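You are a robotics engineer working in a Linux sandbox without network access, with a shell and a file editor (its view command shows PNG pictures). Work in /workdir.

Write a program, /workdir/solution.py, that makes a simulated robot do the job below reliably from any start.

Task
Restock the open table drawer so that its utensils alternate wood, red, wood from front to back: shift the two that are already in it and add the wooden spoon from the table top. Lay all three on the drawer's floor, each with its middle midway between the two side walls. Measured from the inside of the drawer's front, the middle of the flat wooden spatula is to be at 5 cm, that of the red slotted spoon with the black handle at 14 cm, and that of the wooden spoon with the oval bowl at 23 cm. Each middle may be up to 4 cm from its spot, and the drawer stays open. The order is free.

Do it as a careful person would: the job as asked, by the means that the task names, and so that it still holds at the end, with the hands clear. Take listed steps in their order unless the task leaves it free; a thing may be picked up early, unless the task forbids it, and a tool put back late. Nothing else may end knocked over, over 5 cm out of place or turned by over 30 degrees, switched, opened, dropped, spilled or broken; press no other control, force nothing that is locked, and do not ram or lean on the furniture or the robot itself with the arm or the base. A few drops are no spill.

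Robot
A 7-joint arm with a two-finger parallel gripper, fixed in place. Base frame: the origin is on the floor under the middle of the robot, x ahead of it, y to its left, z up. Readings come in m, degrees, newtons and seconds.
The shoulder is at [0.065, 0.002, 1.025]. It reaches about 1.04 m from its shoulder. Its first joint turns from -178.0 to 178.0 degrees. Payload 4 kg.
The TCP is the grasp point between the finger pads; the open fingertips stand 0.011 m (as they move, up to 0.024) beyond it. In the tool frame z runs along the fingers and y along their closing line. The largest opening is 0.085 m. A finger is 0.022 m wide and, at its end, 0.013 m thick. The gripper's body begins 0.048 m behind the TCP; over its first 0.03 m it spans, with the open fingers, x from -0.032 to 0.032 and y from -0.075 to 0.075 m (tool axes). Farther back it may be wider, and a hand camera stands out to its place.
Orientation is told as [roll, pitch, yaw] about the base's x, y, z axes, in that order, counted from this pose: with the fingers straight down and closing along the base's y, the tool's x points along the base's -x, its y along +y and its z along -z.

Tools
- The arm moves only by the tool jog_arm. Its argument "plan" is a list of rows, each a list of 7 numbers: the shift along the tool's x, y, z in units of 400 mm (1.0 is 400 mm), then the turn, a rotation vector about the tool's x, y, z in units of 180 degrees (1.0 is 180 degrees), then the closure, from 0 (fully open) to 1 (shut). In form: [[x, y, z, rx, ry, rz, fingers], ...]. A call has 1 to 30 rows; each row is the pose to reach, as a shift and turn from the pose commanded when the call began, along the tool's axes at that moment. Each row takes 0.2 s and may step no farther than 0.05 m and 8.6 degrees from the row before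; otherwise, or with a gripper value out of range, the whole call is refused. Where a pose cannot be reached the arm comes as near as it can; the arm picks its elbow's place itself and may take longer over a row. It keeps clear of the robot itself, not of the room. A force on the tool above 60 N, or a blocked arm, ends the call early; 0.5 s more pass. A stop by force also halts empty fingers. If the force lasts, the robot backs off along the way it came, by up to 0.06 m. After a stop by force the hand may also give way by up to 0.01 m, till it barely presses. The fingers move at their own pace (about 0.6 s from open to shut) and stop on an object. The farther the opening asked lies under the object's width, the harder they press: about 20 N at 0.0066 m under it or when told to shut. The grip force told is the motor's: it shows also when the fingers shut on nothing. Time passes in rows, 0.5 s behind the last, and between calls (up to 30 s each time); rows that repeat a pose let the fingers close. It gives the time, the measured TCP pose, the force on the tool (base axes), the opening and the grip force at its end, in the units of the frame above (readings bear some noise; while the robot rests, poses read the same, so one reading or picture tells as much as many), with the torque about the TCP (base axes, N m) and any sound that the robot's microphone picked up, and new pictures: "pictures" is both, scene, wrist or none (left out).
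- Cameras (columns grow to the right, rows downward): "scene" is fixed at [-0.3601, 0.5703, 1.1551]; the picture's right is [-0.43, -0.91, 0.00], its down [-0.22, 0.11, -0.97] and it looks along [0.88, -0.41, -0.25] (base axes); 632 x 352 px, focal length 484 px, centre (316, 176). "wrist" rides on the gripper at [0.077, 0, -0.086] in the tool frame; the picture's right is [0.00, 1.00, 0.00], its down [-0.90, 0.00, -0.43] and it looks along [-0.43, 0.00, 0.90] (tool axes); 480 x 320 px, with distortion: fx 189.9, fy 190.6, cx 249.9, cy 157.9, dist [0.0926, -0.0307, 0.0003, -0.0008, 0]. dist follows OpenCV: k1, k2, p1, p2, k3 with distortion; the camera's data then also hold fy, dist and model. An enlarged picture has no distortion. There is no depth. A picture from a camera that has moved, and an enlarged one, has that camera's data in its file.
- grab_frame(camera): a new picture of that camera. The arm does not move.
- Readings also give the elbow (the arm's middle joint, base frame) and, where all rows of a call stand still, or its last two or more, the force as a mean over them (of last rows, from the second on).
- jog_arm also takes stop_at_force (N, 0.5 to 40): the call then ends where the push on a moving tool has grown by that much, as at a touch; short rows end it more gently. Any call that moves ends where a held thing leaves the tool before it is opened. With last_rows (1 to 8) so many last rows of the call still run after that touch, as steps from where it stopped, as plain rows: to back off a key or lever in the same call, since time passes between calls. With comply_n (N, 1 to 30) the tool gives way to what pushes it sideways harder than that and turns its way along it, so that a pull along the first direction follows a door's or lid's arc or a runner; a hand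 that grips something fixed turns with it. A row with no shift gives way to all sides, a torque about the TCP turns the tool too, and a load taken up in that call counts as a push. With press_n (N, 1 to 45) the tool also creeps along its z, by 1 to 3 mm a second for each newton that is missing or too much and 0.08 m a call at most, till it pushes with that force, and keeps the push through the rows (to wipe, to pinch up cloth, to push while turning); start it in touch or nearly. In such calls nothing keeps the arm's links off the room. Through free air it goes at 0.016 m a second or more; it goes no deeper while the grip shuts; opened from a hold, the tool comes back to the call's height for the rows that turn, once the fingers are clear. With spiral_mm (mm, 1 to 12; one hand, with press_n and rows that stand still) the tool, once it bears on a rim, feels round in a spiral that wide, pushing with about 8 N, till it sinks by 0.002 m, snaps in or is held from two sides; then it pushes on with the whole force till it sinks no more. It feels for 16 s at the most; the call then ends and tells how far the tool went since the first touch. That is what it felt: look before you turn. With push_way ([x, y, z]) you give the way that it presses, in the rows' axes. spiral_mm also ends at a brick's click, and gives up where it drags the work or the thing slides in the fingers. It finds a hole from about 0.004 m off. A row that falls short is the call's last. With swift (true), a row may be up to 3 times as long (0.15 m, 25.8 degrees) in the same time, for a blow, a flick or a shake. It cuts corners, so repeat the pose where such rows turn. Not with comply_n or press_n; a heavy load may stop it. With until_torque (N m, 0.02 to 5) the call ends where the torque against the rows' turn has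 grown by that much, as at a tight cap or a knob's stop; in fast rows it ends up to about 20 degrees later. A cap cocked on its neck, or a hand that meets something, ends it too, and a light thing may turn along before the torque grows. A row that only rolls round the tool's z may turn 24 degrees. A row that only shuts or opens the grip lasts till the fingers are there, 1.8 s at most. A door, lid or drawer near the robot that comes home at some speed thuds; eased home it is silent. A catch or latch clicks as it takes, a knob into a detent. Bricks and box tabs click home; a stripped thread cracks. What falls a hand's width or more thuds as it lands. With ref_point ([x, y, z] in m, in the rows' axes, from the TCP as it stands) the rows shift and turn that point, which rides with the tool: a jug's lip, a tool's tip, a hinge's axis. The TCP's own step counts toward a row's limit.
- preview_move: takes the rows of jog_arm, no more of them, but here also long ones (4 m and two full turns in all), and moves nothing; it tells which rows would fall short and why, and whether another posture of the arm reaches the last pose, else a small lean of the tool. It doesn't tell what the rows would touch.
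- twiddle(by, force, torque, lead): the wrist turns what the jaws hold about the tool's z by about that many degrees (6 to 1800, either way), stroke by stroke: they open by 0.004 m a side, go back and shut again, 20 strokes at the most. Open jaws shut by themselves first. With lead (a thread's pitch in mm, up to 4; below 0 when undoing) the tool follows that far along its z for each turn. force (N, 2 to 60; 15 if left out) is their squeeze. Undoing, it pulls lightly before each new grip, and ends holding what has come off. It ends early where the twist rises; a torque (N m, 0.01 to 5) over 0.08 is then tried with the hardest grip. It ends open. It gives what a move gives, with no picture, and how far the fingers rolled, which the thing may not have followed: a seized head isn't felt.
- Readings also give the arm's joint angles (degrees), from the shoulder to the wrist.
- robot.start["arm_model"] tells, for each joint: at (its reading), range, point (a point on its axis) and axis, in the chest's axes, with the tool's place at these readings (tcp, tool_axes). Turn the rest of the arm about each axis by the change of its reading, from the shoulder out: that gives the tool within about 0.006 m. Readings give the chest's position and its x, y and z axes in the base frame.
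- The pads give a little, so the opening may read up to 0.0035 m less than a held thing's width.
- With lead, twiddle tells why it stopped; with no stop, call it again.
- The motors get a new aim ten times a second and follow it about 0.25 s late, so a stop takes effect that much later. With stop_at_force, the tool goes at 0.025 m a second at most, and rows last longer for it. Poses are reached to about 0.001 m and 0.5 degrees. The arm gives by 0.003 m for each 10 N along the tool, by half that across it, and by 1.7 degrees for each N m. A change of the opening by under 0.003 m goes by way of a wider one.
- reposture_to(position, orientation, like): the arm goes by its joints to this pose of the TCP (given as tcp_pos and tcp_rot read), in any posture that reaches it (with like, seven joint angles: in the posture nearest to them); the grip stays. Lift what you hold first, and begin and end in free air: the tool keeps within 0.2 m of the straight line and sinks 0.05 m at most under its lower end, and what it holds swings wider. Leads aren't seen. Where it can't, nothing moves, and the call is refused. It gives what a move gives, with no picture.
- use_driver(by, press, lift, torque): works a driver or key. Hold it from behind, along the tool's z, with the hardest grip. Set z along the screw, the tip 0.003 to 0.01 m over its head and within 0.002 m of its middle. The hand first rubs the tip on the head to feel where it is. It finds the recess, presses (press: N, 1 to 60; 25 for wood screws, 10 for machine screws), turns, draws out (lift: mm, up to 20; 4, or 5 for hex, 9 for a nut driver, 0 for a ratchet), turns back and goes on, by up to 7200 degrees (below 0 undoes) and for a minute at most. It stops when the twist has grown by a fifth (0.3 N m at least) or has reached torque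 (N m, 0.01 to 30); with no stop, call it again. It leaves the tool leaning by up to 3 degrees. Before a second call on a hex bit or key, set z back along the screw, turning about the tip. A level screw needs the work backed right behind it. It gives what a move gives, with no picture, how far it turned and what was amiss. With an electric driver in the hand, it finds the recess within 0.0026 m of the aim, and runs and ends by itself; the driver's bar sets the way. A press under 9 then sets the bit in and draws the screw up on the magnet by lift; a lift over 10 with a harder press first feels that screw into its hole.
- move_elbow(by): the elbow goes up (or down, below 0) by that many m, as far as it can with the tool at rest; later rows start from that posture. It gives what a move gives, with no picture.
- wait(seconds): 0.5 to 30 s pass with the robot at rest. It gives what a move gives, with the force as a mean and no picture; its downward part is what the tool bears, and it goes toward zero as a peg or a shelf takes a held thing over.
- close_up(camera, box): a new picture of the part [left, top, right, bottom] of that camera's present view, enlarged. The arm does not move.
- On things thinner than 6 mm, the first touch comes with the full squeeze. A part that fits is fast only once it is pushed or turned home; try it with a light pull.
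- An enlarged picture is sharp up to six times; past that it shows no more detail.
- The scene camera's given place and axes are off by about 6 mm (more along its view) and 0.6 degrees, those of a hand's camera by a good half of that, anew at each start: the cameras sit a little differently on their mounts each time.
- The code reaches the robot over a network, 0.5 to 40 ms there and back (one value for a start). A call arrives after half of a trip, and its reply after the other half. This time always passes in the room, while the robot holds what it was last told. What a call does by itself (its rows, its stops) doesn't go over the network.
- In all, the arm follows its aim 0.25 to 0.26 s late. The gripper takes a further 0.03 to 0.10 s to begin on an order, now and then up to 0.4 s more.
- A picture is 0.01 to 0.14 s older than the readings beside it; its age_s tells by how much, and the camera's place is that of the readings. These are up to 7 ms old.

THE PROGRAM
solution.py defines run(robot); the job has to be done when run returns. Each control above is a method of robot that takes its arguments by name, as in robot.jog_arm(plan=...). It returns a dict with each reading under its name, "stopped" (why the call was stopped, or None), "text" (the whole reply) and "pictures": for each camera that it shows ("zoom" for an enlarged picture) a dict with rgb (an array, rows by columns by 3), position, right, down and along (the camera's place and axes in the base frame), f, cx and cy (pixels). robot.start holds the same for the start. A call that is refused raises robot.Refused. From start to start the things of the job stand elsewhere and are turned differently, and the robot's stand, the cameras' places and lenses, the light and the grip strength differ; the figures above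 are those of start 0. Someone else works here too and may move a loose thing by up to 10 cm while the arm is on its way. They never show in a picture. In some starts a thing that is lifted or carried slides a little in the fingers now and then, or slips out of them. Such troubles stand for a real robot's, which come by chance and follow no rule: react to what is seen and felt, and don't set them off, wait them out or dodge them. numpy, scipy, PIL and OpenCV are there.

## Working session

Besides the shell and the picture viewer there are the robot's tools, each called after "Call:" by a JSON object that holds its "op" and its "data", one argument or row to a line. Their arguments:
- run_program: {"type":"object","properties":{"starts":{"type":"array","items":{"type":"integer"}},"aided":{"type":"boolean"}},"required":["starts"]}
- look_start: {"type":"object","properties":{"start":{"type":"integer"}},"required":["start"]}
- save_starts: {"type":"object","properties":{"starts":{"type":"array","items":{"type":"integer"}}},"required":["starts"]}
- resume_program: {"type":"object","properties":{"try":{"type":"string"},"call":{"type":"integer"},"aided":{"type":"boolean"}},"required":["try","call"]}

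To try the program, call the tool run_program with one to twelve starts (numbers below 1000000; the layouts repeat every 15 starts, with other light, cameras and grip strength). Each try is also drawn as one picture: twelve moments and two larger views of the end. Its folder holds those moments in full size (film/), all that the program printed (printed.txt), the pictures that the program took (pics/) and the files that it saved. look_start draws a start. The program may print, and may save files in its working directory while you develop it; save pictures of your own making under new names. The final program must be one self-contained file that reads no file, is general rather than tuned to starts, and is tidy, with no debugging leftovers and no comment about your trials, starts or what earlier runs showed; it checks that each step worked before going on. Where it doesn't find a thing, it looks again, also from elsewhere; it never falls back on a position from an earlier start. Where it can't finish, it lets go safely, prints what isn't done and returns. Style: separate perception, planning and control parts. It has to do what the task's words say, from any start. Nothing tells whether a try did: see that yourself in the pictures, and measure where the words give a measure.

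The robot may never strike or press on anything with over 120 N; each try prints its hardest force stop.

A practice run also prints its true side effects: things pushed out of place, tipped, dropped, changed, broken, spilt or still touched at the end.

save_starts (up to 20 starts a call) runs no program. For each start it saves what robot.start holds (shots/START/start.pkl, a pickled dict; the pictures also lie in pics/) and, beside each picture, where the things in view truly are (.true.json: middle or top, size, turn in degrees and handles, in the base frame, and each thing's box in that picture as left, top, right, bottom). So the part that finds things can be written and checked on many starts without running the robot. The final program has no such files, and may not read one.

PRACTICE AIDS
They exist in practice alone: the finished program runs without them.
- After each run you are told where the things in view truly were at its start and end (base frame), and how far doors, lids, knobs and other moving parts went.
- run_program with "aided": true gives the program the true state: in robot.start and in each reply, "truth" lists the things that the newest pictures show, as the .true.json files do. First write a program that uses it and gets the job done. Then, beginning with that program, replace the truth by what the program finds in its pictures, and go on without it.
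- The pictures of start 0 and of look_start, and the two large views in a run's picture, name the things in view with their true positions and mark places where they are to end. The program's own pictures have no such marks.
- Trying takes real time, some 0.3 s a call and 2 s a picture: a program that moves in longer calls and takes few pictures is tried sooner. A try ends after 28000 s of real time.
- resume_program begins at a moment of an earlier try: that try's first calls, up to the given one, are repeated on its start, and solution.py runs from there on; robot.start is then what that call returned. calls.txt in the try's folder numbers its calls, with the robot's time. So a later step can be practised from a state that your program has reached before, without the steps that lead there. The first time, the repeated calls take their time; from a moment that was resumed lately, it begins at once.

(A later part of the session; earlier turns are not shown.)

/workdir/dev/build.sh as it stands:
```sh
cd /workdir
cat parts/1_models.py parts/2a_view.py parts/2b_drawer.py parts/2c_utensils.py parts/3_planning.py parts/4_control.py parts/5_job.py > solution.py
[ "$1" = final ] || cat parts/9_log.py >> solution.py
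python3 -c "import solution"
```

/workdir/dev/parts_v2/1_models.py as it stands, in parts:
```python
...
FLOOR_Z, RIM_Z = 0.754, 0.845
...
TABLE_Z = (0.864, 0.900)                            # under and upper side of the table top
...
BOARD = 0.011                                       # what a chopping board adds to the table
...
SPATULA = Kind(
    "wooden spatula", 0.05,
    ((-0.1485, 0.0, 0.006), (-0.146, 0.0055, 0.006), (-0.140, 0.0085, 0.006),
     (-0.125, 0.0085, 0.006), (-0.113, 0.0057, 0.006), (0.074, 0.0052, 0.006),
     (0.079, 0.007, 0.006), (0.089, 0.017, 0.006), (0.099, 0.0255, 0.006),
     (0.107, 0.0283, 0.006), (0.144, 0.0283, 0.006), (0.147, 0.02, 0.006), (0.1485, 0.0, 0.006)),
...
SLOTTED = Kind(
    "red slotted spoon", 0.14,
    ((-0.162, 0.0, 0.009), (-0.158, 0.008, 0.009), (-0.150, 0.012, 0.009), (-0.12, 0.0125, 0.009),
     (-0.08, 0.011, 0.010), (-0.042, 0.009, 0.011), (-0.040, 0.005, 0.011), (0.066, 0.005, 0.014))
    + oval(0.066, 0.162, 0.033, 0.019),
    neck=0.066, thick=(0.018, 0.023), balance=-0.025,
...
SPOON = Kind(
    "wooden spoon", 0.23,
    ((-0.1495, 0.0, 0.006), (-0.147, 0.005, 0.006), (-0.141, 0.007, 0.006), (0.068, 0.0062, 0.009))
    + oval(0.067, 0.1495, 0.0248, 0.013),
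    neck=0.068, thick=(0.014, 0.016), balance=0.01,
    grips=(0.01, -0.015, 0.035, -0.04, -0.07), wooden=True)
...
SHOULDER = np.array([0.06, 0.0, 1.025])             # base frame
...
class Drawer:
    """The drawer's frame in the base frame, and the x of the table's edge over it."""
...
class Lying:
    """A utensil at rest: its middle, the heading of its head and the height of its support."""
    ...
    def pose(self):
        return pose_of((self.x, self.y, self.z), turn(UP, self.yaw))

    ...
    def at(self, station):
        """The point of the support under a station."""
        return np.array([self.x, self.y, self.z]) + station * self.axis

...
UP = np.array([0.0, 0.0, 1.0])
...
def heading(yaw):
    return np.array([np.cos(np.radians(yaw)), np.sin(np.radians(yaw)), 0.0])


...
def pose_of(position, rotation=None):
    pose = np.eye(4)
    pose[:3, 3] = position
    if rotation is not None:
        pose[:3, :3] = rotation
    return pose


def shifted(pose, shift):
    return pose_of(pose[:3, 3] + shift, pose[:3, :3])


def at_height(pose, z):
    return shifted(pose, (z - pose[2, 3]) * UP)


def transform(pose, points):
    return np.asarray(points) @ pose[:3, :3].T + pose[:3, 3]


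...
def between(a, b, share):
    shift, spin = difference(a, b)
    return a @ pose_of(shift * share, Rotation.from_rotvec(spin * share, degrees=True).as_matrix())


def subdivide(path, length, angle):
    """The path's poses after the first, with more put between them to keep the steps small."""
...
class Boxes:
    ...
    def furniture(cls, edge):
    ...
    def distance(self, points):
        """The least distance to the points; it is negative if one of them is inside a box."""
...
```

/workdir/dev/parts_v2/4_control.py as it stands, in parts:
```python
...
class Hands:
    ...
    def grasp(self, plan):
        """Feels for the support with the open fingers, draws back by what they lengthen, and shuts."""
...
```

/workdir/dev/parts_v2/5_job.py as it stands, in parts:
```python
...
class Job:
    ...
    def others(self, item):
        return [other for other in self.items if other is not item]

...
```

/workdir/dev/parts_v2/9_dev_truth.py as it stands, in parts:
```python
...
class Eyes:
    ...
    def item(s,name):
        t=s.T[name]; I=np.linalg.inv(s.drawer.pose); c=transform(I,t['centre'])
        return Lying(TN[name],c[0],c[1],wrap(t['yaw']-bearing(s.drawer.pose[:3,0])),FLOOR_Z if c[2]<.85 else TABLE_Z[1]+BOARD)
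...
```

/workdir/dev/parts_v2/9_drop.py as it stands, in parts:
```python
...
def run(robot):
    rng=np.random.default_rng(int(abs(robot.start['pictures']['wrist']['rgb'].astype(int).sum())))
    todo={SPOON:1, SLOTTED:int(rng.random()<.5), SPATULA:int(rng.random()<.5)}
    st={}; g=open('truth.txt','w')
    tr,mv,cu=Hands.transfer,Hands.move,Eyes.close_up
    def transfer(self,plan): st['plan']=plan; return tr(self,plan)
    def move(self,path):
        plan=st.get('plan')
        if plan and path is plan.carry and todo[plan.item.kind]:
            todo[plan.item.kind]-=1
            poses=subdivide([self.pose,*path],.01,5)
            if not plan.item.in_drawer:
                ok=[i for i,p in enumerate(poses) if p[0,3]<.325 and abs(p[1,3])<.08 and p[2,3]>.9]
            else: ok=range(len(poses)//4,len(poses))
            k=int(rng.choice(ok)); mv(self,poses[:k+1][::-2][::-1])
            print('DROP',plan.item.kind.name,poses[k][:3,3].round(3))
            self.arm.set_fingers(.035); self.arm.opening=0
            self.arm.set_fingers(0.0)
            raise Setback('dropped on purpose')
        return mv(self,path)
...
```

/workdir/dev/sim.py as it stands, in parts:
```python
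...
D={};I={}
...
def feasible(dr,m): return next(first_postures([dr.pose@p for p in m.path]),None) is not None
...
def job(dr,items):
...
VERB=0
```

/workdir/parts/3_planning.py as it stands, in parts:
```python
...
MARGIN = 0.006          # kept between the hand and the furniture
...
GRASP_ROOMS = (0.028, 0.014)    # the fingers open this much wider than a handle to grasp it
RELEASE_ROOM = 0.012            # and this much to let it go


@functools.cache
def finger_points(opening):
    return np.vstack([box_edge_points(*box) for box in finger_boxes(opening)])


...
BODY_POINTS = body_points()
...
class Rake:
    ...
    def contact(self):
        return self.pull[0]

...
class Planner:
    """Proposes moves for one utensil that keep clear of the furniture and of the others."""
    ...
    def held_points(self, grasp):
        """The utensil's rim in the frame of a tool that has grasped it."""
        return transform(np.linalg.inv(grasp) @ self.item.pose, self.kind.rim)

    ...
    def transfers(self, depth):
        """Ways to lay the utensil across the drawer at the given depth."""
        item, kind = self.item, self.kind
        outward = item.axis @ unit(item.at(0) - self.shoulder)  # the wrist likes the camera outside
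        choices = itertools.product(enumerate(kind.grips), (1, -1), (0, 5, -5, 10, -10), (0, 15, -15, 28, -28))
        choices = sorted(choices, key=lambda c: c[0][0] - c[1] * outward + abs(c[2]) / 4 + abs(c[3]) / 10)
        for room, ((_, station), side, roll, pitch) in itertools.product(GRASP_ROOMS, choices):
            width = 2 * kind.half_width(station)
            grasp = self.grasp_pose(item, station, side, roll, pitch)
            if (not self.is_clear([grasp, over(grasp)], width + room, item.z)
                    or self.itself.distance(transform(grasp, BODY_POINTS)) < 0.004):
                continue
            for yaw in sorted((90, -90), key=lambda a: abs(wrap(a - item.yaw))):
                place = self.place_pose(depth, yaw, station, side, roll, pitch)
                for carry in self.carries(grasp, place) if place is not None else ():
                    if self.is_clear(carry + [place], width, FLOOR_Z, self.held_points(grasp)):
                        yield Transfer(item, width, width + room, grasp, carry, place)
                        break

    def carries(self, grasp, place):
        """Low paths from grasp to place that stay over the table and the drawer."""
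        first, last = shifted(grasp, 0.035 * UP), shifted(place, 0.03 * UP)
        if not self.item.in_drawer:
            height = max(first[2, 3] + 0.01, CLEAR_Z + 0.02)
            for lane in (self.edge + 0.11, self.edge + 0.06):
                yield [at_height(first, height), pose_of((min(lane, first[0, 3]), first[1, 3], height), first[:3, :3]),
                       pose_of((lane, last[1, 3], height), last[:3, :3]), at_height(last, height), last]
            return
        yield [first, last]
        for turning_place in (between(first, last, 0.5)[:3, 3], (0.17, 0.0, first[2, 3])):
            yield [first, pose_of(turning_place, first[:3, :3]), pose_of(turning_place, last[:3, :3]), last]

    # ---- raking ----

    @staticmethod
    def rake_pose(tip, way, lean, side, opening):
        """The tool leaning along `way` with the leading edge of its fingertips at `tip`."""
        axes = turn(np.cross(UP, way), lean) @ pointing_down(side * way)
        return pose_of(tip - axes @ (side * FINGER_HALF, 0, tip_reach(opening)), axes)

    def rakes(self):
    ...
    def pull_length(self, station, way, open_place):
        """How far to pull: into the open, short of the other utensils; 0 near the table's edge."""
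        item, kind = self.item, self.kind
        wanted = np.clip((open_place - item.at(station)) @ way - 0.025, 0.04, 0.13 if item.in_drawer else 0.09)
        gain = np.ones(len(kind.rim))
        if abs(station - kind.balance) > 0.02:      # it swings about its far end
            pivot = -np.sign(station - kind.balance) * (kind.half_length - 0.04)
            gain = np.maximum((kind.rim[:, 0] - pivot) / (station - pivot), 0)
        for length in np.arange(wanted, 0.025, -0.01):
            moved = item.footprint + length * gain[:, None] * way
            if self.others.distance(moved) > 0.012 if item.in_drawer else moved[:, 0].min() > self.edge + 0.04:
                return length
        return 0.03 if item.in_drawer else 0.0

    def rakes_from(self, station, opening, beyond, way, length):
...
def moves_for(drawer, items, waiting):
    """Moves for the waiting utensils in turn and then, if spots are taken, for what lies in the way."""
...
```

```bash
cd /workdir && python3 - <<'EOF'
p='/workdir/parts/3_planning.py'; s=open(p).read()
old=s[s.index("    def carries(self, grasp, place):"):s.index("    # ---- raking ----")]
new='''    def carries(self, grasp, place, width):
        """Low paths from grasp to place, so that a utensil that slips hasn't far to fall."""
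        first, last = shifted(grasp, 0.035 * UP), shifted(place, 0.03 * UP)
        if not self.item.in_drawer:
            yield from self.carries_from_table(grasp, last, width)
            return
        yield [first, last]
        for turning_place in (between(first, last, 0.5)[:3, 3], (0.17, 0.0, first[2, 3])):
            yield [first, pose_of(turning_place, first[:3, :3]), pose_of(turning_place, last[:3, :3]), last]

    def carries_from_table(self, grasp, last, width):
        """Paths that skim the table till they are behind the drawer, and sink just past its edge."""
        load = np.vstack([finger_points(width), self.held_points(grasp)])

        def skimming(pose, x, height=BOARD + 0.013):
            lowest = transform(pose, load)[:, 2].min()
            return shifted(pose, (x - pose[0, 3], 0, TABLE_Z[1] + height - lowest))

        brink = self.edge - 0.015 - (transform(last, load)[:, 0].max() - last[0, 3])
        for lane, down in itertools.product((self.edge + 0.11, self.edge + 0.06), (brink, last[0, 3])):
            yield [skimming(grasp, grasp[0, 3]), skimming(grasp, min(lane, grasp[0, 3])), skimming(last, lane),
                   skimming(last, self.edge + 0.03), skimming(last, down, 0.008), last]

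'''
s=s.replace(old,new).replace("self.carries(grasp, place) if","self.carries(grasp, place, width) if")
open(p,'w').write(s)
EOF
sh dev/build.sh final; cat dev/sim.py | head -70; ls -la dev/p[1-5].py; cat dev/p5.py
```

```text
# offline: whole jobs with a quasi-static push model, from displaced and dropped utensils
exec(open('dev/lib.py').read())
D={};I={}
for n in range(15):
    T={t['name']:t for f in glob.glob(f'shots/{n}/pics/*.true.json') for t in json.load(open(f))['things']}
    D[n]=true_drawer(T['spoon drawer']); I[n]=true_items(dict(truth=T,drawer=D[n]))
for r,log in logs():
    n=int(r.split('start')[1])%15
    for e in log:
        if SLOTTED not in I[n] and 'truth' in e and 'slotted spoon' in e['truth']: I[n][SLOTTED]=true_items(e)[SLOTTED]
def feasible(dr,m): return next(first_postures([dr.pose@p for p in m.path]),None) is not None
def inside(it):
    f=it.footprint; return f[:,0].min()>.002 and f[:,0].max()<.398 and abs(f[:,1]).max()<.223
def free(it,others): return Boxes.utensils(others).distance(it.footprint)>0 if others else True
def push(it,m):
    k=it.kind; c2=.11**2
    def tips(p): 
        s=np.sign(p[:3,0]@m.way) or 1
        ys=[0] if m.opening==0 else [-m.opening/2,m.opening/2]
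        return [transform(p,(s*FINGER_HALF,y,tip_reach(m.opening)))[:2] for y in ys]
    P=subdivide(m.pull,.001,5); pos=np.array([it.x,it.y]); yaw=it.yaw
    side=None; stuck=None
    for p in P:
        for j,t in enumerate(tips(p)):
            a=heading(yaw)[:2]; nrm=np.array([-a[1],a[0]]); nrm*=np.sign(nrm@m.way[:2])
            s=(t-pos)@a; pen=(t-pos)@nrm+k.half_width(s)
            if abs(s)>k.half_length or pen<=0: continue
            pen=min(pen,.0012); r=(s-k.balance); com=pos+k.balance*a
            v=pen/(1+r*r/c2); w=v*r/c2*(a[0]*nrm[1]-a[1]*nrm[0])
            yaw+=np.degrees(w); pos=com+v*nrm-k.balance*heading(yaw)[:2]
    it=replace(it,x=pos[0],y=pos[1],yaw=wrap(yaw)); f=it.footprint
    return replace(it,y=it.y-max(f[:,1].max()-.226,0)+max(-f[:,1].min()-.226,0),x=it.x-max(f[:,0].max()-.401,0)+max(-f[:,0].min()-.001,0))
def job(dr,items):
    s='';laid=set();last=None;old=[];worst=0
    for step in range(14):
        oth=lambda it:[o for o in items if o is not it]
        def settled(it):
            e,k=(.033,20) if it.kind in laid else (.02,8)
            return it.error<e and it.skew<k and not Boxes.utensils(oth(it)).distance(it.footprint)<-.004
        wait=sorted((i for i in items if not settled(i)),key=lambda i:i.kind is not last)
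        if not wait: return s,worst
        t=time.process_time()
        m=next((m for m in moves_for(dr,items,wait) if sum(o.item.is_like(m.item) and np.abs(o.contact-m.contact).max()<.02 for o in old)<2 and feasible(dr,m)),None); worst=max(worst,time.process_time()-t)
        if m is None: return s+' FAIL '+str([(i.kind.name[-7:],round(i.x,3),round(i.y,3),round(i.yaw)) for i in items]),worst
        if VERB: print('  ',type(m).__name__,m.item.kind.name,'%.3f %.3f %.0f'%(m.item.x,m.item.y,m.item.yaw),getattr(m,'opening',''),m.contact[:3,2:].T.round(3).tolist(),(m.place if isinstance(m,Transfer) else m.pull[-1])[:3,2:].T.round(3).tolist(),'%.1fs'%(time.process_time()-t),flush=True)
        old.append(m); it=m.item; last=it.kind; laid.discard(last); tag='PLO'[KINDS.index(last)]
        if isinstance(m,Transfer):
            p=m.place@np.linalg.inv(m.contact)@it.pose; new=Lying(last,p[0,3],p[1,3],bearing(p[:3,0]),FLOOR_Z); laid.add(last); s+=tag
        else: new=push(it,m); s+=tag.lower()
        items=[new if i is it else i for i in items]
    return s+' LOOP',worst
VERB=0
-rw-r--r-- 1 agent agent 1175 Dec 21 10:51 dev/p1.py
-rw-r--r-- 1 agent agent 1013 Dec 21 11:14 dev/p2.py
-rw-r--r-- 1 agent agent  274 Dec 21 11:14 dev/p3.py
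-rw-r--r-- 1 agent agent  781 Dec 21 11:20 dev/p4.py
-rw-r--r-- 1 agent agent  291 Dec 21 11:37 dev/p5.py
exec(open('dev/sim.py').read()); VERB=1
dr=Drawer(D[4],.286)
oth=[Lying(SPATULA,.055,0,-90,FLOOR_Z),Lying(SLOTTED,.138,0,-90,FLOOR_Z)]
for it in (Lying(SPOON,.189,-.036,106,FLOOR_Z),Lying(SPOON,.268,.035,-98,FLOOR_Z)):
    print(Planner(dr,it,oth).has_room(.23))
    print(job(dr,oth+[it]))
```

```bash
cd /workdir && cat > dev/p6.py <<'EOF'
exec(open('dev/sim.py').read())
rng=np.random.default_rng(1)
oth=[Lying(SPATULA,.055,0,-90,FLOOR_Z),Lying(SLOTTED,.14,0,-90,FLOOR_Z)]
for n in range(15):
    dr=Drawer(D[n],.285); it=Lying(SPOON,.461,-.262,-90,.911)
    m=next((m for m in moves_for(dr,oth+[it],[it]) if feasible(dr,m)),None)
    if isinstance(m,Transfer): print(n,[p[[0,1,2],3].round(3).tolist() for p in m.carry] if n in(1,3) else [p[[0,2],3].round(3).tolist() for p in m.carry[-2:]],m.place[:3,2].round(2))
    else: print(n,type(m).__name__)
    res=[]
    for k in range(5):
        a=rng.uniform(0,360); it=Lying(SPOON,*(np.array([.461,-.262])+rng.uniform(.03,.1)*heading(a)[:2]),-90+rng.uniform(-25,25),.911)
        s,w=job(dr,oth+[it]); res.append(s[:90]+' %.0fs'%w)
    print('    ',res,flush=True)
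EOF
time python3 dev/p6.py
```

```text
0 Rake
     [" FAIL [('spatula', 0.055, 0, -90), ('d spoon', 0.14, 0, -90), ('n spoon', np.float64(0.365 2s", 'oO 2s', 'oO 2s', 'oO 2s', 'oO 2s']
1 [[0.461, -0.272, 0.948], [0.395, -0.272, 0.948], [0.395, -0.01, 0.953], [0.315, -0.01, 0.953], [0.218, -0.01, 0.937], [0.218, -0.01, 0.816]] [ 0.34  0.   -0.94]
     ['O 1s', 'O 1s', 'O 1s', 'O 1s', 'O 1s']
2 [[0.218, 0.937], [0.218, 0.816]] [ 0.34  0.   -0.94]
     ['O 1s', 'O 1s', 'O 1s', 'O 1s', 'O 1s']
3 [[0.458, -0.272, 0.951], [0.345, -0.272, 0.951], [0.345, -0.01, 0.953], [0.315, -0.01, 0.953], [0.218, -0.01, 0.937], [0.218, -0.01, 0.816]] [ 0.34  0.   -0.94]
     ['O 1s', 'oO 2s', 'O 1s', 'oO 2s', 'O 1s']
4 [[0.218, 0.939], [0.218, 0.818]] [ 0.33  0.26 -0.91]
     ['O 2s', 'O 6s', 'O 1s', 'O 1s', 'O 1s']
5 [[0.218, 0.937], [0.218, 0.816]] [ 0.34  0.   -0.94]
     ['O 1s', 'O 1s', 'O 1s', 'O 1s', 'O 1s']
6 [[0.218, 0.937], [0.218, 0.816]] [ 0.34  0.   -0.94]
     ['O 1s', 'O 1s', 'O 1s', 'O 1s', 'O 1s']
7 [[0.218, 0.937], [0.218, 0.816]] [ 0.34  0.   -0.94]
     ['O 1s', 'O 1s', 'O 1s', 'O 1s', 'O 1s']
8 [[0.218, 0.937], [0.218, 0.816]] [ 0.34  0.   -0.94]
     ['O 1s', 'O 1s', 'O 1s', 'O 1s', 'O 1s']
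9 [[0.218, 0.937], [0.218, 0.816]] [ 0.34  0.   -0.94]
     ['O 1s', 'O 1s', 'O 1s', 'O 1s', 'O 1s']
10 Rake
     ['oO 2s', 'oO 2s', 'oO 2s', 'O 2s', 'O 1s']
11 [[0.218, 0.937], [0.218, 0.816]] [ 0.34  0.   -0.94]
     ['O 1s', 'O 1s', 'O 1s', 'O 1s', 'O 1s']
12 [[0.218, 0.937], [0.218, 0.816]] [ 0.34  0.   -0.94]
     ['O 1s', 'O 1s', 'oO 2s', 'O 1s', 'O 1s']
13 [[0.218, 0.937], [0.218, 0.816]] [ 0.34  0.   -0.94]
     ['O 1s', 'oO 2s', 'O 1s', 'oO 2s', 'O 1s']
14 [[0.218, 0.937], [0.218, 0.816]] [ 0.34  0.   -0.94]
     ['O 1s', 'O 1s', 'O 1s', 'O 1s', 'O 1s']
real	2m27.137s
user	2m21.119s
sys	0m0.361s
```

```bash
cd /workdir && python3 - <<'EOF'
p='/workdir/parts/3_planning.py'; s=open(p).read()
old="skimming(last, self.edge + 0.03), skimming(last, down, 0.008), last]"
new="skimming(last, self.edge + 0.03), skimming(last, down, 0.008), at_height(last, TABLE_Z[0]), last]"
assert old in s
open(p,'w').write(s.replace(old,new))
EOF
sh dev/build.sh final
cat > dev/p7.py <<'EOF'
exec(open('dev/sim.py').read()); VERB=1
rng=np.random.default_rng(1)
oth=[Lying(SPATULA,.055,0,-90,FLOOR_Z),Lying(SLOTTED,.14,0,-90,FLOOR_Z)]
for n in (1,3,4):
    dr=Drawer(D[n],.285); it=Lying(SPOON,.461,-.262,-90,.911)
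    m=next((m for m in moves_for(dr,oth+[it],[it]) if feasible(dr,m)),None)
    print(n,[p[[0,2],3].round(3).tolist() for p in m.carry],m.place[:3,2].round(2))
dr=Drawer(D[0],.285); print(transform(np.linalg.inv(dr.pose),SHOULDER))
a=rng.uniform(0,360); it=Lying(SPOON,*(np.array([.461,-.262])+rng.uniform(.03,.1)*heading(a)[:2]),-90+rng.uniform(-25,25),.911)
print(it.x,it.y,it.yaw, job(dr,oth+[it]))
P=Planner(dr,it,oth)
for m in itertools.islice(P.transfers(.23),10): print(m.contact[:3,2:].T.round(3).tolist(), feasible(dr,m))
EOF
time python3 dev/p7.py
```

```text
1 [[0.461, 0.948], [0.395, 0.948], [0.395, 0.953], [0.315, 0.953], [0.241, 0.937], [0.218, 0.864], [0.218, 0.816]] [ 0.34  0.   -0.94]
3 [[0.458, 0.951], [0.345, 0.951], [0.345, 0.953], [0.315, 0.953], [0.24, 0.937], [0.218, 0.864], [0.218, 0.816]] [ 0.34  0.   -0.94]
4 [[0.461, 0.95], [0.395, 0.95], [0.395, 0.955], [0.315, 0.955], [0.239, 0.939], [0.218, 0.864], [0.218, 0.818]] [ 0.33  0.26 -0.91]
[-0.32043059  0.02262742  1.025     ]
0.3647337104352185 -0.26916359437454523 -107.79201936401832 (" FAIL [('spatula', 0.055, 0, -90), ('d spoon', 0.14, 0, -90), ('n spoon', np.float64(0.365), np.float64(-0.269), -108)]", 1.9698235719999992)
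real	0m9.065s
user	0m8.409s
sys	0m0.242s
```

```bash
cd /workdir && python3 - <<'EOF'
p='/workdir/parts/3_planning.py'; s=open(p).read()
old='''            moved = item.footprint + length * gain[:, None] * way
            if self.others.distance(moved) > 0.012 if item.in_drawer else moved[:, 0].min() > self.edge + 0.04:
                return length
'''
new='''            moved = item.footprint + length * gain[:, None] * way
            on_table = moved[:, 0].min() > self.edge - 0.01 and moved[:, 0].mean() > self.edge + 0.05
            if self.others.distance(moved) > 0.012 if item.in_drawer else on_table:
                return length
'''
assert old in s
open(p,'w').write(s.replace(old,new))
EOF
sh dev/build.sh final
cat > dev/p8.py <<'EOF'
exec(open('dev/sim.py').read())
import sys
n=int(sys.argv[1]); rng=np.random.default_rng(n)
oth=[Lying(SPATULA,.055,0,-90,FLOOR_Z),Lying(SLOTTED,.14,0,-90,FLOOR_Z)]
dr=Drawer(D[n],.285); res=[]
for k in range(45):
    it=Lying(SPOON,rng.uniform(.34,.56),rng.uniform(-.36,-.16),-90+rng.uniform(-25,25),.911)
    s,w=job(dr,oth+[it])
    if 'FAIL' in s or 'LOOP' in s: print(n,'%.3f %.3f %.0f'%(it.x,it.y,it.yaw),s[:12],s[-62:].replace('np.float64',''))
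    else: res.append(s)
print(n,res)
EOF
python3 dev/p8.py 0 > dev/a.txt & python3 dev/p8.py 10 > dev/b.txt; wait; cat dev/a.txt dev/b.txt
```

```text
0 ['oO', 'O', 'oO', 'oO', 'oO', 'O', 'oO', 'O', 'O', 'oO', 'oO', 'oO', 'O', 'oO', 'oO', 'oO', 'O', 'oO', 'oO', 'oO', 'oO', 'oO', 'O', 'O', 'oO', 'O', 'oO', 'O', 'O', 'oO', 'oO', 'oO', 'O', 'oO', 'oO', 'O', 'O', 'O', 'oO', 'O', 'O', 'oO', 'oO', 'O', 'oO']
10 ['oO', 'O', 'oO', 'oO', 'oO', 'oO', 'O', 'oO', 'oO', 'oO', 'O', 'oO', 'O', 'oO', 'O', 'oO', 'oO', 'oO', 'oO', 'oO', 'O', 'oO', 'oO', 'oO', 'O', 'oO', 'oO', 'O', 'oO', 'O', 'oO', 'oO', 'oO', 'O', 'O', 'oO', 'O', 'O', 'O', 'oO', 'oO', 'oO', 'O', 'O', 'O']
```

Call:
{"op": "run_program", "data": {
  "starts": [108,120,124]
}}

```text
start 108: the program ran to its end; ended at 272 s after 96 calls; force stops 0; side effects: none; picture: runs/021_start108/film.png
truly, at the start (base frame, m): wooden spatula middle [0.395, 0.535, 0.759], turned -90.0 degrees; spoon drawer top [0.463, 0.535, 0.754], turned -90.0 degrees; slotted spoon middle [0.55, 0.551, 0.765], turned -105.0 degrees; wooden spoon middle [0.724, 0.273, 0.919], turned -90.0 degrees
truly, at the end (base frame, m): wooden spatula middle [0.318, 0.534, 0.759], turned -90.0 degrees; spoon drawer top [0.463, 0.535, 0.754], turned -90.0 degrees; slotted spoon middle [0.401, 0.533, 0.765], turned -89.0 degrees; wooden spoon middle [0.495, 0.533, 0.761], turned -90.0 degrees; second table drawer middle [0.404, 0.535, 0.782], slid to 0.33 (shut 0.0, open 0.33)
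truly, parts that move: second table drawer slides from 0 (shut) to 330 (open) mm: 330 at the start, 330 to 330 on the way, 330 at the end; third table drawer slides from 0 (shut) to 330 (open) mm: 0 at the start, 0 to 0 on the way, 0 at the end
Done. Distances from the spots: wooden spatula 0.7 cm, red slotted spoon 0.3 cm, wooden spoon 0.4 cm.

start 120: the program ran to its end; ended at 348 s after 121 calls; force stops 0; side effects: none; picture: runs/021_start120/film.png
truly, at the start (base frame, m): wooden spatula middle [0.396, 0.304, 0.759], turned -45.0 degrees; spoon drawer top [0.444, 0.352, 0.754], turned -45.0 degrees; slotted spoon middle [0.536, 0.439, 0.765], turned -70.0 degrees; wooden spoon middle [0.814, 0.352, 0.919], turned -45.0 degrees; second table drawer middle [0.402, 0.31, 0.782], slid to 0.33 (shut 0.0, open 0.33)
truly, at the end (base frame, m): wooden spatula middle [0.341, 0.249, 0.759], turned -45.0 degrees; spoon drawer top [0.444, 0.352, 0.754], turned -45.0 degrees; slotted spoon middle [0.398, 0.307, 0.765], turned -45.0 degrees; wooden spoon middle [0.462, 0.373, 0.761], turned -45.0 degrees; second table drawer middle [0.402, 0.31, 0.782], slid to 0.33 (shut 0.0, open 0.33)
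truly, parts that move: second table drawer slides from 0 (shut) to 330 (open) mm: 330 at the start, 330 to 330 on the way, 330 at the end; third table drawer slides from 0 (shut) to 330 (open) mm: 0 at the start, 0 to 0 on the way, 0 at the end
Done. Distances from the spots: wooden spatula 0.5 cm, red slotted spoon 0.4 cm, wooden spoon 0.1 cm.

start 124: the program ran to its end; ended at 260 s after 98 calls; force stops 0; side effects: none; picture: runs/021_start124/film.png
truly, at the start (base frame, m): wooden spatula middle [0.685, -0.245, 0.759], turned 180.0 degrees; spoon drawer top [0.685, -0.313, 0.754], turned 180.0 degrees; slotted spoon middle [0.672, -0.378, 0.765], turned -166.0 degrees; wooden spoon middle [0.423, -0.574, 0.919], turned 180.0 degrees
truly, at the end (base frame, m): wooden spatula middle [0.685, -0.168, 0.759], turned 180.0 degrees; spoon drawer top [0.685, -0.313, 0.754], turned 180.0 degrees; slotted spoon middle [0.682, -0.252, 0.765], turned -180.0 degrees; wooden spoon middle [0.683, -0.34, 0.761], turned 180.0 degrees; second table drawer middle [0.685, -0.254, 0.782], slid to 0.33 (shut 0.0, open 0.33)
truly, parts that move: second table drawer slides from 0 (shut) to 330 (open) mm: 330 at the start, 330 to 330 on the way, 330 at the end; third table drawer slides from 0 (shut) to 330 (open) mm: 0 at the start, 0 to 0 on the way, 0 at the end
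Done. Distances from the spots: wooden spatula 0.5 cm, red slotted spoon 0.2 cm, wooden spoon 0.3 cm.
```

```bash
cd /workdir && cp solution.py dev/final_v2.py && python3 - <<'EOF'
s=open('parts/9_drop.py').read()
s=s.replace("todo={SPOON:1, SLOTTED:int(rng.random()<.5), SPATULA:int(rng.random()<.5)}","todo={SPOON:2, SLOTTED:0, SPATULA:0}")
s=s.replace("ok=[i for i,p in enumerate(poses) if p[0,3]<.325 and abs(p[1,3])<.08 and p[2,3]>.9]",
 "lo,hi=((.235,.27),(.285,.36))[todo[SPOON]]; ok=[i for i,p in enumerate(poses) if lo<p[0,3]<hi and abs(p[1,3])<.15 and p[2,3]>.93] or [1]")
s=s.replace("if plan and path is plan.carry and todo[plan.item.kind]:","if plan and path is plan.carry and todo[plan.item.kind] and not plan.item.in_drawer:")
open('parts/9_drop2.py','w').write(s)
EOF
sh dev/build.sh; cat parts/9_drop2.py >> solution.py; python3 -c "import solution"
```

```text
(no output)
```

Call:
{"op": "run_program", "data": {
  "starts": [121,122,123,125,126],
  "aided": true
}}

```text
start 121: the program ran to its end; ended at 369 s after 161 calls; force stops 0; side effects: none; picture: runs/022_start121/film.png
truly, at the start (base frame, m): wooden spatula middle [0.587, 0.241, 0.759], turned -135.0 degrees; spoon drawer top [0.635, 0.192, 0.754], turned -135.0 degrees; slotted spoon middle [0.682, 0.143, 0.765], turned -143.0 degrees; wooden spoon middle [0.634, -0.178, 0.919], turned -135.0 degrees; second table drawer middle [0.593, 0.234, 0.782], slid to 0.33 (shut 0.0, open 0.33)
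truly, at the end (base frame, m): wooden spatula middle [0.532, 0.296, 0.759], turned -135.0 degrees; spoon drawer top [0.635, 0.192, 0.754], turned -135.0 degrees; slotted spoon middle [0.593, 0.235, 0.765], turned -134.0 degrees; wooden spoon middle [0.655, 0.173, 0.761], turned -135.0 degrees; second table drawer middle [0.593, 0.234, 0.782], slid to 0.33 (shut 0.0, open 0.33)
truly, parts that move: second table drawer slides from 0 (shut) to 330 (open) mm: 330 at the start, 330 to 330 on the way, 330 at the end; third table drawer slides from 0 (shut) to 330 (open) mm: 0 at the start, 0 to 0 on the way, 0 at the end
Looking again: stopped in row 13: the held thing left the tool; the commanded pose is now the measured one
Looking again: stopped in row 7: the held thing left the tool; the commanded pose is now the measured one
Done. Distances from the spots: wooden spatula 0.6 cm, red slotted spoon 0.3 cm, wooden spoon 0.2 cm.

start 122: the program ran to its end; ended at 418 s after 171 calls; force stops 0; side effects: wooden spoon was dropped, not set down; picture: runs/022_start122/film.png
truly, at the start (base frame, m): wooden spatula middle [0.445, 0.311, 0.759], turned -135.0 degrees; spoon drawer top [0.494, 0.263, 0.754], turned -135.0 degrees; slotted spoon middle [0.567, 0.194, 0.765], turned 14.0 degrees; wooden spoon middle [0.493, -0.107, 0.919], turned -135.0 degrees; second table drawer middle [0.452, 0.305, 0.782], slid to 0.33 (shut 0.0, open 0.33)
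truly, at the end (base frame, m): wooden spatula middle [0.391, 0.364, 0.759], turned -135.0 degrees; spoon drawer top [0.494, 0.263, 0.754], turned -135.0 degrees; slotted spoon middle [0.453, 0.309, 0.765], turned 46.0 degrees; wooden spoon middle [0.512, 0.243, 0.761], turned -135.0 degrees; second table drawer middle [0.452, 0.305, 0.782], slid to 0.33 (shut 0.0, open 0.33)
truly, parts that move: second table drawer slides from 0 (shut) to 330 (open) mm: 330 at the start, 330 to 330 on the way, 330 at the end; third table drawer slides from 0 (shut) to 330 (open) mm: 0 at the start, 0 to 0 on the way, 0 at the end
DROP wooden spoon [ 0.351 -0.01   0.953]
Looking again: dropped on purpose
DROP wooden spoon [ 0.25  -0.01   0.939]
Looking again: dropped on purpose
Done. Distances from the spots: wooden spatula 0.7 cm, red slotted spoon 0.4 cm, wooden spoon 0.3 cm.

start 123: the program ran to its end; ended at 379 s after 152 calls; force stops 0; side effects: wooden spoon was dropped, not set down; picture: runs/022_start123/film.png
truly, at the start (base frame, m): wooden spatula middle [0.395, 0.535, 0.759], turned -90.0 degrees; spoon drawer top [0.463, 0.535, 0.754], turned -90.0 degrees; slotted spoon middle [0.55, 0.551, 0.765], turned -105.0 degrees; wooden spoon middle [0.724, 0.273, 0.919], turned -90.0 degrees; worn chopping board middle [0.724, 0.273, 0.906], turned -93.0 degrees
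truly, at the end (base frame, m): wooden spatula middle [0.32, 0.535, 0.759], turned -90.0 degrees; spoon drawer top [0.463, 0.535, 0.754], turned -90.0 degrees; slotted spoon middle [0.403, 0.537, 0.765], turned -89.0 degrees; wooden spoon middle [0.472, 0.537, 0.761], turned -90.0 degrees; second table drawer middle [0.404, 0.535, 0.782], slid to 0.3299 (shut 0.0, open 0.33)
truly, parts that move: second table drawer slides from 0 (shut) to 330 (open) mm: 330 at the start, 329.9 to 330 on the way, 329.9 at the end; third table drawer slides from 0 (shut) to 330 (open) mm: 0 at the start, 0 to 0 on the way, 0 at the end
DROP wooden spoon [ 0.346 -0.097  0.952]
Looking again: dropped on purpose
DROP wooden spoon [ 0.24  -0.017  0.939]
Looking again: dropped on purpose
Done. Distances from the spots: wooden spatula 0.8 cm, red slotted spoon 0.5 cm, wooden spoon 2.0 cm.

start 125: the program ran to its end; ended at 350 s after 157 calls; force stops 0; side effects: wooden spoon was dropped, not set down; picture: runs/022_start125/film.png
truly, at the start (base frame, m): wooden spatula middle [0.293, 0.545, 0.759], turned -71.0 degrees; spoon drawer top [0.363, 0.535, 0.754], turned -90.0 degrees; slotted spoon middle [0.465, 0.516, 0.765], turned -76.0 degrees; wooden spoon middle [0.624, 0.273, 0.919], turned -90.0 degrees
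truly, at the end (base frame, m): wooden spatula middle [0.22, 0.536, 0.759], turned -91.0 degrees; spoon drawer top [0.363, 0.535, 0.754], turned -90.0 degrees; slotted spoon middle [0.3, 0.53, 0.765], turned -91.0 degrees; wooden spoon middle [0.391, 0.533, 0.758], turned -89.0 degrees; second table drawer middle [0.304, 0.535, 0.782], slid to 0.33 (shut 0.0, open 0.33)
truly, parts that move: second table drawer slides from 0 (shut) to 330 (open) mm: 330 at the start, 330 to 330 on the way, 330 at the end; third table drawer slides from 0 (shut) to 330 (open) mm: 0 at the start, 0 to 0 on the way, 0 at the end
DROP wooden spoon [ 0.335 -0.01   0.953]
Looking again: dropped on purpose
DROP wooden spoon [ 0.27  -0.017  0.945]
Looking again: dropped on purpose
Done. Distances from the spots: wooden spatula 0.9 cm, red slotted spoon 0.3 cm, wooden spoon 0.1 cm.

start 126: the program ran to its end; ended at 404 s after 180 calls; force stops 0; side effects: none; picture: runs/022_start126/film.png
truly, at the start (base frame, m): wooden spatula middle [0.195, 0.585, 0.759], turned -90.0 degrees; spoon drawer top [0.263, 0.585, 0.754], turned -90.0 degrees; slotted spoon middle [0.359, 0.597, 0.765], turned 93.0 degrees; wooden spoon middle [0.524, 0.323, 0.919], turned -90.0 degrees
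truly, at the end (base frame, m): wooden spatula middle [0.119, 0.583, 0.759], turned -91.0 degrees; spoon drawer top [0.263, 0.585, 0.754], turned -90.0 degrees; slotted spoon middle [0.201, 0.586, 0.765], turned 89.0 degrees; wooden spoon middle [0.29, 0.584, 0.761], turned -90.0 degrees; second table drawer middle [0.204, 0.585, 0.782], slid to 0.33 (shut 0.0, open 0.33)
truly, parts that move: second table drawer slides from 0 (shut) to 330 (open) mm: 330 at the start, 330 to 330 on the way, 330 at the end; third table drawer slides from 0 (shut) to 330 (open) mm: 0 at the start, 0 to 0 on the way, 0 at the end
DROP wooden spoon [ 0.326 -0.01   0.953]
Looking again: dropped on purpose
DROP wooden spoon [ 0.251 -0.01   0.939]
Looking again: dropped on purpose
Done. Distances from the spots: wooden spatula 0.6 cm, red slotted spoon 0.4 cm, wooden spoon 0.3 cm.
```

```bash
cd /workdir && sh dev/build.sh final && python3 - <<'EOF'
p='/workdir/parts/3_planning.py'; s=open(p).read()
old=s[s.index("    def carries_from_table(self"):s.index("    # ---- raking ----")]
new='''    def carries_from_table(self, grasp, last, width):
        """Paths that skim the table till they are behind the drawer, and then sink round its edge."""
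        underside = transform(np.linalg.inv(grasp), self.item.at(self.kind.balance))
        load = np.vstack([finger_points(width), self.held_points(grasp), underside])

        def skimming(pose, x, height):
            """The tool moved to x, with the parts that are over the table this high above it."""
            pose = shifted(pose, (x - pose[0, 3], 0, 0))
            points = transform(pose, load)
            over_table = points[:, 0] >= min(self.edge - 0.008, points[:, 0].max())
            return shifted(pose, (TABLE_Z[1] + height - points[over_table, 2].min()) * UP)

        high = BOARD + 0.013
        round_edge = [skimming(last, self.edge + x, MARGIN + 0.001) for x in (0.004, -0.006, -0.022, -0.04)]
        wide_of_edge = [skimming(last, self.edge, high)]
        wide_of_edge.append(at_height(last, wide_of_edge[0][2, 3]))
        for down, lane in itertools.product((round_edge, wide_of_edge), (self.edge + 0.11, self.edge + 0.06)):
            yield [*(skimming(grasp, x, high) for x in (grasp[0, 3], min(lane, grasp[0, 3]))),
                   *(skimming(last, x, high) for x in (lane, self.edge + 0.03)),
                   *down, at_height(last, TABLE_Z[0]), last]

'''
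open(p,'w').write(s.replace(old,new))
EOF
sh dev/build.sh final
cat > dev/p7.py <<'EOF'
exec(open('dev/sim.py').read()); VERB=1
oth=[Lying(SPATULA,.055,0,-90,FLOOR_Z),Lying(SLOTTED,.14,0,-90,FLOOR_Z)]
for n,it in ((1,(.461,-.262,-90)),(3,(.461,-.262,-90)),(4,(.461,-.262,-90)),(0,(.36,-.26,-88)),(13,(.461,-.262,-90)),(5,(.30,-.02,-85))):
    dr=Drawer(D[n],.285); it=Lying(SPOON,*it,.911)
    m=next((m for m in moves_for(dr,oth+[it],[it]) if feasible(dr,m)),None)
    c=transform(np.linalg.inv(m.contact),it.at(0))
    print(n,[p[[0,2],3].round(3).tolist() for p in m.carry],m.place[:3,2].round(2))
    print('   underside x,z',[transform(p,c)[[0,2]].round(3).tolist() for p in m.carry[3:]])
EOF
time python3 dev/p7.py
```

```text
1 [[0.461, 0.948], [0.395, 0.948], [0.395, 0.953], [0.315, 0.953], [0.285, 0.951], [0.218, 0.951], [0.218, 0.864], [0.218, 0.816]] [ 0.34  0.   -0.94]
   underside x,z [[0.323, 0.931], [0.293, 0.928], [0.227, 0.928], [0.227, 0.841], [0.227, 0.793]]
3 [[0.458, 0.951], [0.345, 0.951], [0.345, 0.953], [0.315, 0.953], [0.289, 0.936], [0.279, 0.933], [0.263, 0.927], [0.245, 0.916], [0.218, 0.864], [0.218, 0.816]] [ 0.34  0.   -0.94]
   underside x,z [[0.323, 0.927], [0.297, 0.91], [0.287, 0.907], [0.271, 0.901], [0.253, 0.89], [0.226, 0.838], [0.226, 0.79]]
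4 [[0.461, 0.95], [0.395, 0.95], [0.395, 0.955], [0.315, 0.955], [0.285, 0.953], [0.218, 0.953], [0.218, 0.864], [0.218, 0.818]] [ 0.33  0.26 -0.91]
   underside x,z [[0.324, 0.931], [0.294, 0.928], [0.227, 0.928], [0.227, 0.84], [0.227, 0.793]]
0 [[0.356, 0.953], [0.356, 0.953], [0.395, 0.955], [0.315, 0.955], [0.285, 0.953], [0.218, 0.953], [0.218, 0.864], [0.218, 0.818]] [ 0.33 -0.26 -0.91]
   underside x,z [[0.324, 0.927], [0.294, 0.925], [0.226, 0.925], [0.226, 0.836], [0.226, 0.79]]
13 [[0.458, 0.951], [0.395, 0.951], [0.395, 0.953], [0.315, 0.953], [0.289, 0.936], [0.279, 0.933], [0.263, 0.927], [0.245, 0.916], [0.218, 0.864], [0.218, 0.816]] [ 0.34  0.   -0.94]
   underside x,z [[0.323, 0.927], [0.297, 0.91], [0.287, 0.907], [0.271, 0.901], [0.253, 0.89], [0.226, 0.838], [0.226, 0.79]]
5 [[0.301, 0.948], [0.301, 0.948], [0.395, 0.953], [0.315, 0.953], [0.285, 0.951], [0.218, 0.951], [0.218, 0.864], [0.218, 0.816]] [ 0.34  0.   -0.94]
   underside x,z [[0.323, 0.931], [0.293, 0.928], [0.227, 0.928], [0.227, 0.841], [0.227, 0.793]]
real	0m8.007s
user	0m7.886s
sys	0m0.225s
```

```bash
cd /workdir && python3 - <<'EOF'
p='/workdir/parts/3_planning.py'; s=open(p).read()
old=s[s.index("        high = BOARD + 0.013"):s.index("    # ---- raking ----")]
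new='''        high, start = BOARD + 0.013, grasp[0, 3]
        brink = skimming(last, self.edge + 0.03, high)
        round_edge = [skimming(last, self.edge + x, MARGIN + 0.001) for x in np.arange(0.012, -0.04, -0.007)]
        for down, lane in itertools.product((round_edge, [at_height(last, brink[2, 3])]), self.edge + LANES):
            yield [skimming(grasp, start, high), skimming(grasp, min(lane, start), high),
                   skimming(last, min(lane, start + abs(last[1, 3] - grasp[1, 3]) / 2), high),
                   brink, *down, at_height(last, TABLE_Z[0]), last]

'''
s=s.replace(old,new)
s=s.replace("RELEASE_ROOM = 0.012            # and this much to let it go\n","RELEASE_ROOM = 0.012            # and this much to let it go\nLANES = np.array([0.11, 0.06])  # a utensil is carried along the table this far from its edge\n")
open(p,'w').write(s)
EOF
sh dev/build.sh final; python3 dev/p7.py
```

```text
1 [[0.461, 0.948], [0.395, 0.948], [0.395, 0.953], [0.315, 0.953], [0.218, 0.953], [0.218, 0.864], [0.218, 0.816]] [ 0.34  0.   -0.94]
   underside x,z [[0.323, 0.931], [0.227, 0.931], [0.227, 0.841], [0.227, 0.793]]
3 [[0.458, 0.951], [0.345, 0.951], [0.345, 0.953], [0.315, 0.953], [0.297, 0.936], [0.29, 0.936], [0.283, 0.934], [0.276, 0.933], [0.269, 0.927], [0.262, 0.925], [0.255, 0.923], [0.248, 0.916], [0.218, 0.864], [0.218, 0.816]] [ 0.34  0.   -0.94]
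   underside x,z [[0.323, 0.927], [0.305, 0.91], [0.298, 0.91], [0.291, 0.908], [0.284, 0.907], [0.277, 0.901], [0.27, 0.899], [0.263, 0.897], [0.256, 0.89], [0.226, 0.838], [0.226, 0.79]]
4 [[0.461, 0.95], [0.395, 0.95], [0.395, 0.955], [0.315, 0.955], [0.218, 0.955], [0.218, 0.864], [0.218, 0.818]] [ 0.33  0.26 -0.91]
   underside x,z [[0.324, 0.931], [0.227, 0.931], [0.227, 0.84], [0.227, 0.793]]
0 [[0.356, 0.953], [0.356, 0.953], [0.395, 0.955], [0.315, 0.955], [0.297, 0.938], [0.29, 0.938], [0.283, 0.936], [0.276, 0.935], [0.269, 0.935], [0.262, 0.927], [0.255, 0.925], [0.248, 0.918], [0.218, 0.864], [0.218, 0.818]] [ 0.33 -0.26 -0.91]
   underside x,z [[0.324, 0.927], [0.306, 0.91], [0.299, 0.91], [0.292, 0.908], [0.285, 0.907], [0.278, 0.907], [0.271, 0.899], [0.264, 0.897], [0.257, 0.89], [0.226, 0.836], [0.226, 0.79]]
13 [[0.458, 0.951], [0.395, 0.951], [0.395, 0.953], [0.315, 0.953], [0.297, 0.936], [0.29, 0.936], [0.283, 0.934], [0.276, 0.933], [0.269, 0.927], [0.262, 0.925], [0.255, 0.923], [0.248, 0.916], [0.218, 0.864], [0.218, 0.816]] [ 0.34  0.   -0.94]
   underside x,z [[0.323, 0.927], [0.305, 0.91], [0.298, 0.91], [0.291, 0.908], [0.284, 0.907], [0.277, 0.901], [0.27, 0.899], [0.263, 0.897], [0.256, 0.89], [0.226, 0.838], [0.226, 0.79]]
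5 [[0.301, 0.948], [0.301, 0.948], [0.311, 0.953], [0.315, 0.953], [0.218, 0.953], [0.218, 0.864], [0.218, 0.816]] [ 0.34  0.   -0.94]
   underside x,z [[0.323, 0.931], [0.227, 0.931], [0.227, 0.841], [0.227, 0.793]]
```

```bash
cd /workdir && cat > dev/p9.py <<'EOF'
exec(open('dev/sim.py').read()); VERB=1
oth=[Lying(SPATULA,.055,0,-90,FLOOR_Z),Lying(SLOTTED,.14,0,-90,FLOOR_Z)]
dr=Drawer(D[1],.285); it=Lying(SPOON,.461,-.262,-90,.911)
P=Planner(dr,it,oth); m=next(P.transfers(.23))
path=next(P.carries(m.contact,m.place,m.width))
for p in subdivide(path[3:],.012,5):
    print(p[[0,2],3].round(3),'%.4f %.4f %.4f'%tuple(P.furniture.distance(transform(p,q)) for q in (finger_points(m.width),BODY_POINTS,P.held_points(m.contact))))
EOF
python3 dev/p9.py
```

```text
[0.309 0.948] 0.0183 0.0715 0.0282
[0.303 0.942] 0.0127 0.0682 0.0226
[0.297 0.936] 0.0070 0.0650 0.0169
[0.29  0.936] 0.0086 0.0674 0.0169
[0.283 0.934] 0.0092 0.0677 0.0149
[0.276 0.932] 0.0098 0.0679 0.0151
[0.269 0.93 ] 0.0094 0.0683 0.0153
[0.262 0.925] 0.0075 0.0665 0.0148
[0.255 0.923] 0.0078 0.0668 0.0192
[0.254 0.913] 0.0049 0.0583 0.0123
[0.252 0.904] 0.0063 0.0498 0.0061
[0.251 0.894] 0.0077 0.0412 0.0072
[0.249 0.885] 0.0091 0.0328 0.0086
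[0.248 0.875] 0.0104 0.0243 0.0100
[0.238 0.871] 0.0179 0.0241 0.0199
[0.228 0.868] 0.0275 0.0242 0.0298
[0.218 0.864] 0.0374 0.0240 0.0397
[0.218 0.854] 0.0374 0.0153 0.0413
[0.218 0.845] 0.0374 0.0088 0.0449
[0.218 0.835] 0.0374 0.0081 0.0502
[0.218 0.825] 0.0380 0.0081 0.0566
[0.218 0.816] 0.0408 0.0081 0.0639
```

```bash
cd /workdir && python3 - <<'EOF'
p='/workdir/parts/3_planning.py'; s=open(p).read()
old=s[s.index('            """The tool moved to x, with the parts'):s.index("        high, start = BOARD")]
new='''            """The tool moved to x, this high over the table or over a slope that falls from its edge."""
            pose = shifted(pose, (x - pose[0, 3], 0, 0))
            points = transform(pose, load)
            ground = TABLE_Z[1] - np.maximum(self.edge - MARGIN - points[:, 0], 0)
            return shifted(pose, (height - (points[:, 2] - ground).min()) * UP)

'''
s=s.replace(old,new)
open(p,'w').write(s)
EOF
sh dev/build.sh final; python3 dev/p7.py | cut -c1-260; sed -n '/def carries_from_table/,/---- raking/p' parts/3_planning.py
```

```text
1 [[0.461, 0.948], [0.395, 0.948], [0.395, 0.953], [0.315, 0.953], [0.297, 0.936], [0.29, 0.936], [0.283, 0.934], [0.276, 0.931], [0.269, 0.928], [0.262, 0.925], [0.255, 0.923], [0.248, 0.918], [0.218, 0.864], [0.218, 0.816]] [ 0.34  0.   -0.94]
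   underside x,z [[0.323, 0.931], [0.305, 0.914], [0.298, 0.914], [0.291, 0.911], [0.284, 0.908], [0.277, 0.905], [0.27, 0.903], [0.263, 0.9], [0.256, 0.896], [0.227, 0.841], [0.227, 0.793]]
3 [[0.458, 0.951], [0.345, 0.951], [0.345, 0.953], [0.315, 0.953], [0.297, 0.936], [0.29, 0.936], [0.283, 0.934], [0.276, 0.933], [0.269, 0.931], [0.262, 0.925], [0.255, 0.923], [0.248, 0.918], [0.218, 0.864], [0.218, 0.816]] [ 0.34  0.   -0.94]
   underside x,z [[0.323, 0.927], [0.305, 0.91], [0.298, 0.91], [0.291, 0.908], [0.284, 0.907], [0.277, 0.905], [0.27, 0.899], [0.263, 0.897], [0.256, 0.892], [0.226, 0.838], [0.226, 0.79]]
4 [[0.461, 0.95], [0.395, 0.95], [0.395, 0.955], [0.315, 0.955], [0.297, 0.938], [0.29, 0.938], [0.283, 0.936], [0.276, 0.934], [0.269, 0.93], [0.262, 0.927], [0.255, 0.925], [0.248, 0.921], [0.218, 0.864], [0.218, 0.818]] [ 0.33  0.26 -0.91]
   underside x,z [[0.324, 0.931], [0.306, 0.914], [0.299, 0.914], [0.292, 0.911], [0.285, 0.909], [0.278, 0.906], [0.271, 0.903], [0.264, 0.9], [0.257, 0.897], [0.227, 0.84], [0.227, 0.793]]
0 [[0.356, 0.953], [0.356, 0.953], [0.395, 0.955], [0.315, 0.955], [0.297, 0.938], [0.29, 0.938], [0.283, 0.936], [0.276, 0.935], [0.269, 0.934], [0.262, 0.927], [0.255, 0.925], [0.248, 0.921], [0.218, 0.864], [0.218, 0.818]] [ 0.33 -0.26 -0.91]
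   underside x,z [[0.324, 0.927], [0.306, 0.91], [0.299, 0.91], [0.292, 0.908], [0.285, 0.907], [0.278, 0.906], [0.271, 0.899], [0.264, 0.897], [0.257, 0.893], [0.226, 0.836], [0.226, 0.79]]
13 [[0.458, 0.951], [0.395, 0.951], [0.395, 0.953], [0.315, 0.953], [0.297, 0.936], [0.29, 0.936], [0.283, 0.934], [0.276, 0.933], [0.269, 0.931], [0.262, 0.925], [0.255, 0.923], [0.248, 0.918], [0.218, 0.864], [0.218, 0.816]] [ 0.34  0.   -0.94]
   underside x,z [[0.323, 0.927], [0.305, 0.91], [0.298, 0.91], [0.291, 0.908], [0.284, 0.907], [0.277, 0.905], [0.27, 0.899], [0.263, 0.897], [0.256, 0.892], [0.226, 0.838], [0.226, 0.79]]
5 [[0.301, 0.948], [0.301, 0.948], [0.311, 0.953], [0.315, 0.953], [0.297, 0.936], [0.29, 0.936], [0.283, 0.934], [0.276, 0.931], [0.269, 0.928], [0.262, 0.925], [0.255, 0.923], [0.248, 0.918], [0.218, 0.864], [0.218, 0.816]] [ 0.34  0.   -0.94]
   underside x,z [[0.323, 0.931], [0.305, 0.914], [0.298, 0.914], [0.291, 0.911], [0.284, 0.908], [0.277, 0.905], [0.27, 0.903], [0.263, 0.9], [0.256, 0.896], [0.227, 0.841], [0.227, 0.793]]
    def carries_from_table(self, grasp, last, width):
        """Paths that skim the table till they are behind the drawer, and then sink round its edge."""
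        underside = transform(np.linalg.inv(grasp), self.item.at(self.kind.balance))
        load = np.vstack([finger_points(width), self.held_points(grasp), underside])

        def skimming(pose, x, height):
            """The tool moved to x, this high over the table or over a slope that falls from its edge."""
            pose = shifted(pose, (x - pose[0, 3], 0, 0))
            points = transform(pose, load)
            ground = TABLE_Z[1] - np.maximum(self.edge - MARGIN - points[:, 0], 0)
            return shifted(pose, (height - (points[:, 2] - ground).min()) * UP)

        high, start = BOARD + 0.013, grasp[0, 3]
        brink = skimming(last, self.edge + 0.03, high)
        round_edge = [skimming(last, self.edge + x, MARGIN + 0.001) for x in np.arange(0.012, -0.04, -0.007)]
        for down, lane in itertools.product((round_edge, [at_height(last, brink[2, 3])]), self.edge + LANES):
            yield [skimming(grasp, start, high), skimming(grasp, min(lane, start), high),
                   skimming(last, min(lane, start + abs(last[1, 3] - grasp[1, 3]) / 2), high),
                   brink, *down, at_height(last, TABLE_Z[0]), last]

    # ---- raking ----
```

```bash
cd /workdir && cp solution.py dev/final_v3.py && sed -i 's/todo={SPOON:2,/todo={SPOON:1,/; s/(.235,.27),(.285,.36)/(.25,.284),(.285,.36)/; s/p\[2,3\]>.93\]/p[2,3]>.91]/; s/mv(self,poses\[:k+1\]\[::-2\]\[::-1\])/mv(self,poses[:k+1])/' parts/9_drop2.py && sh dev/build.sh && cat parts/9_drop2.py >> solution.py && python3 -c "import solution"
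```

```text
(no output)
```

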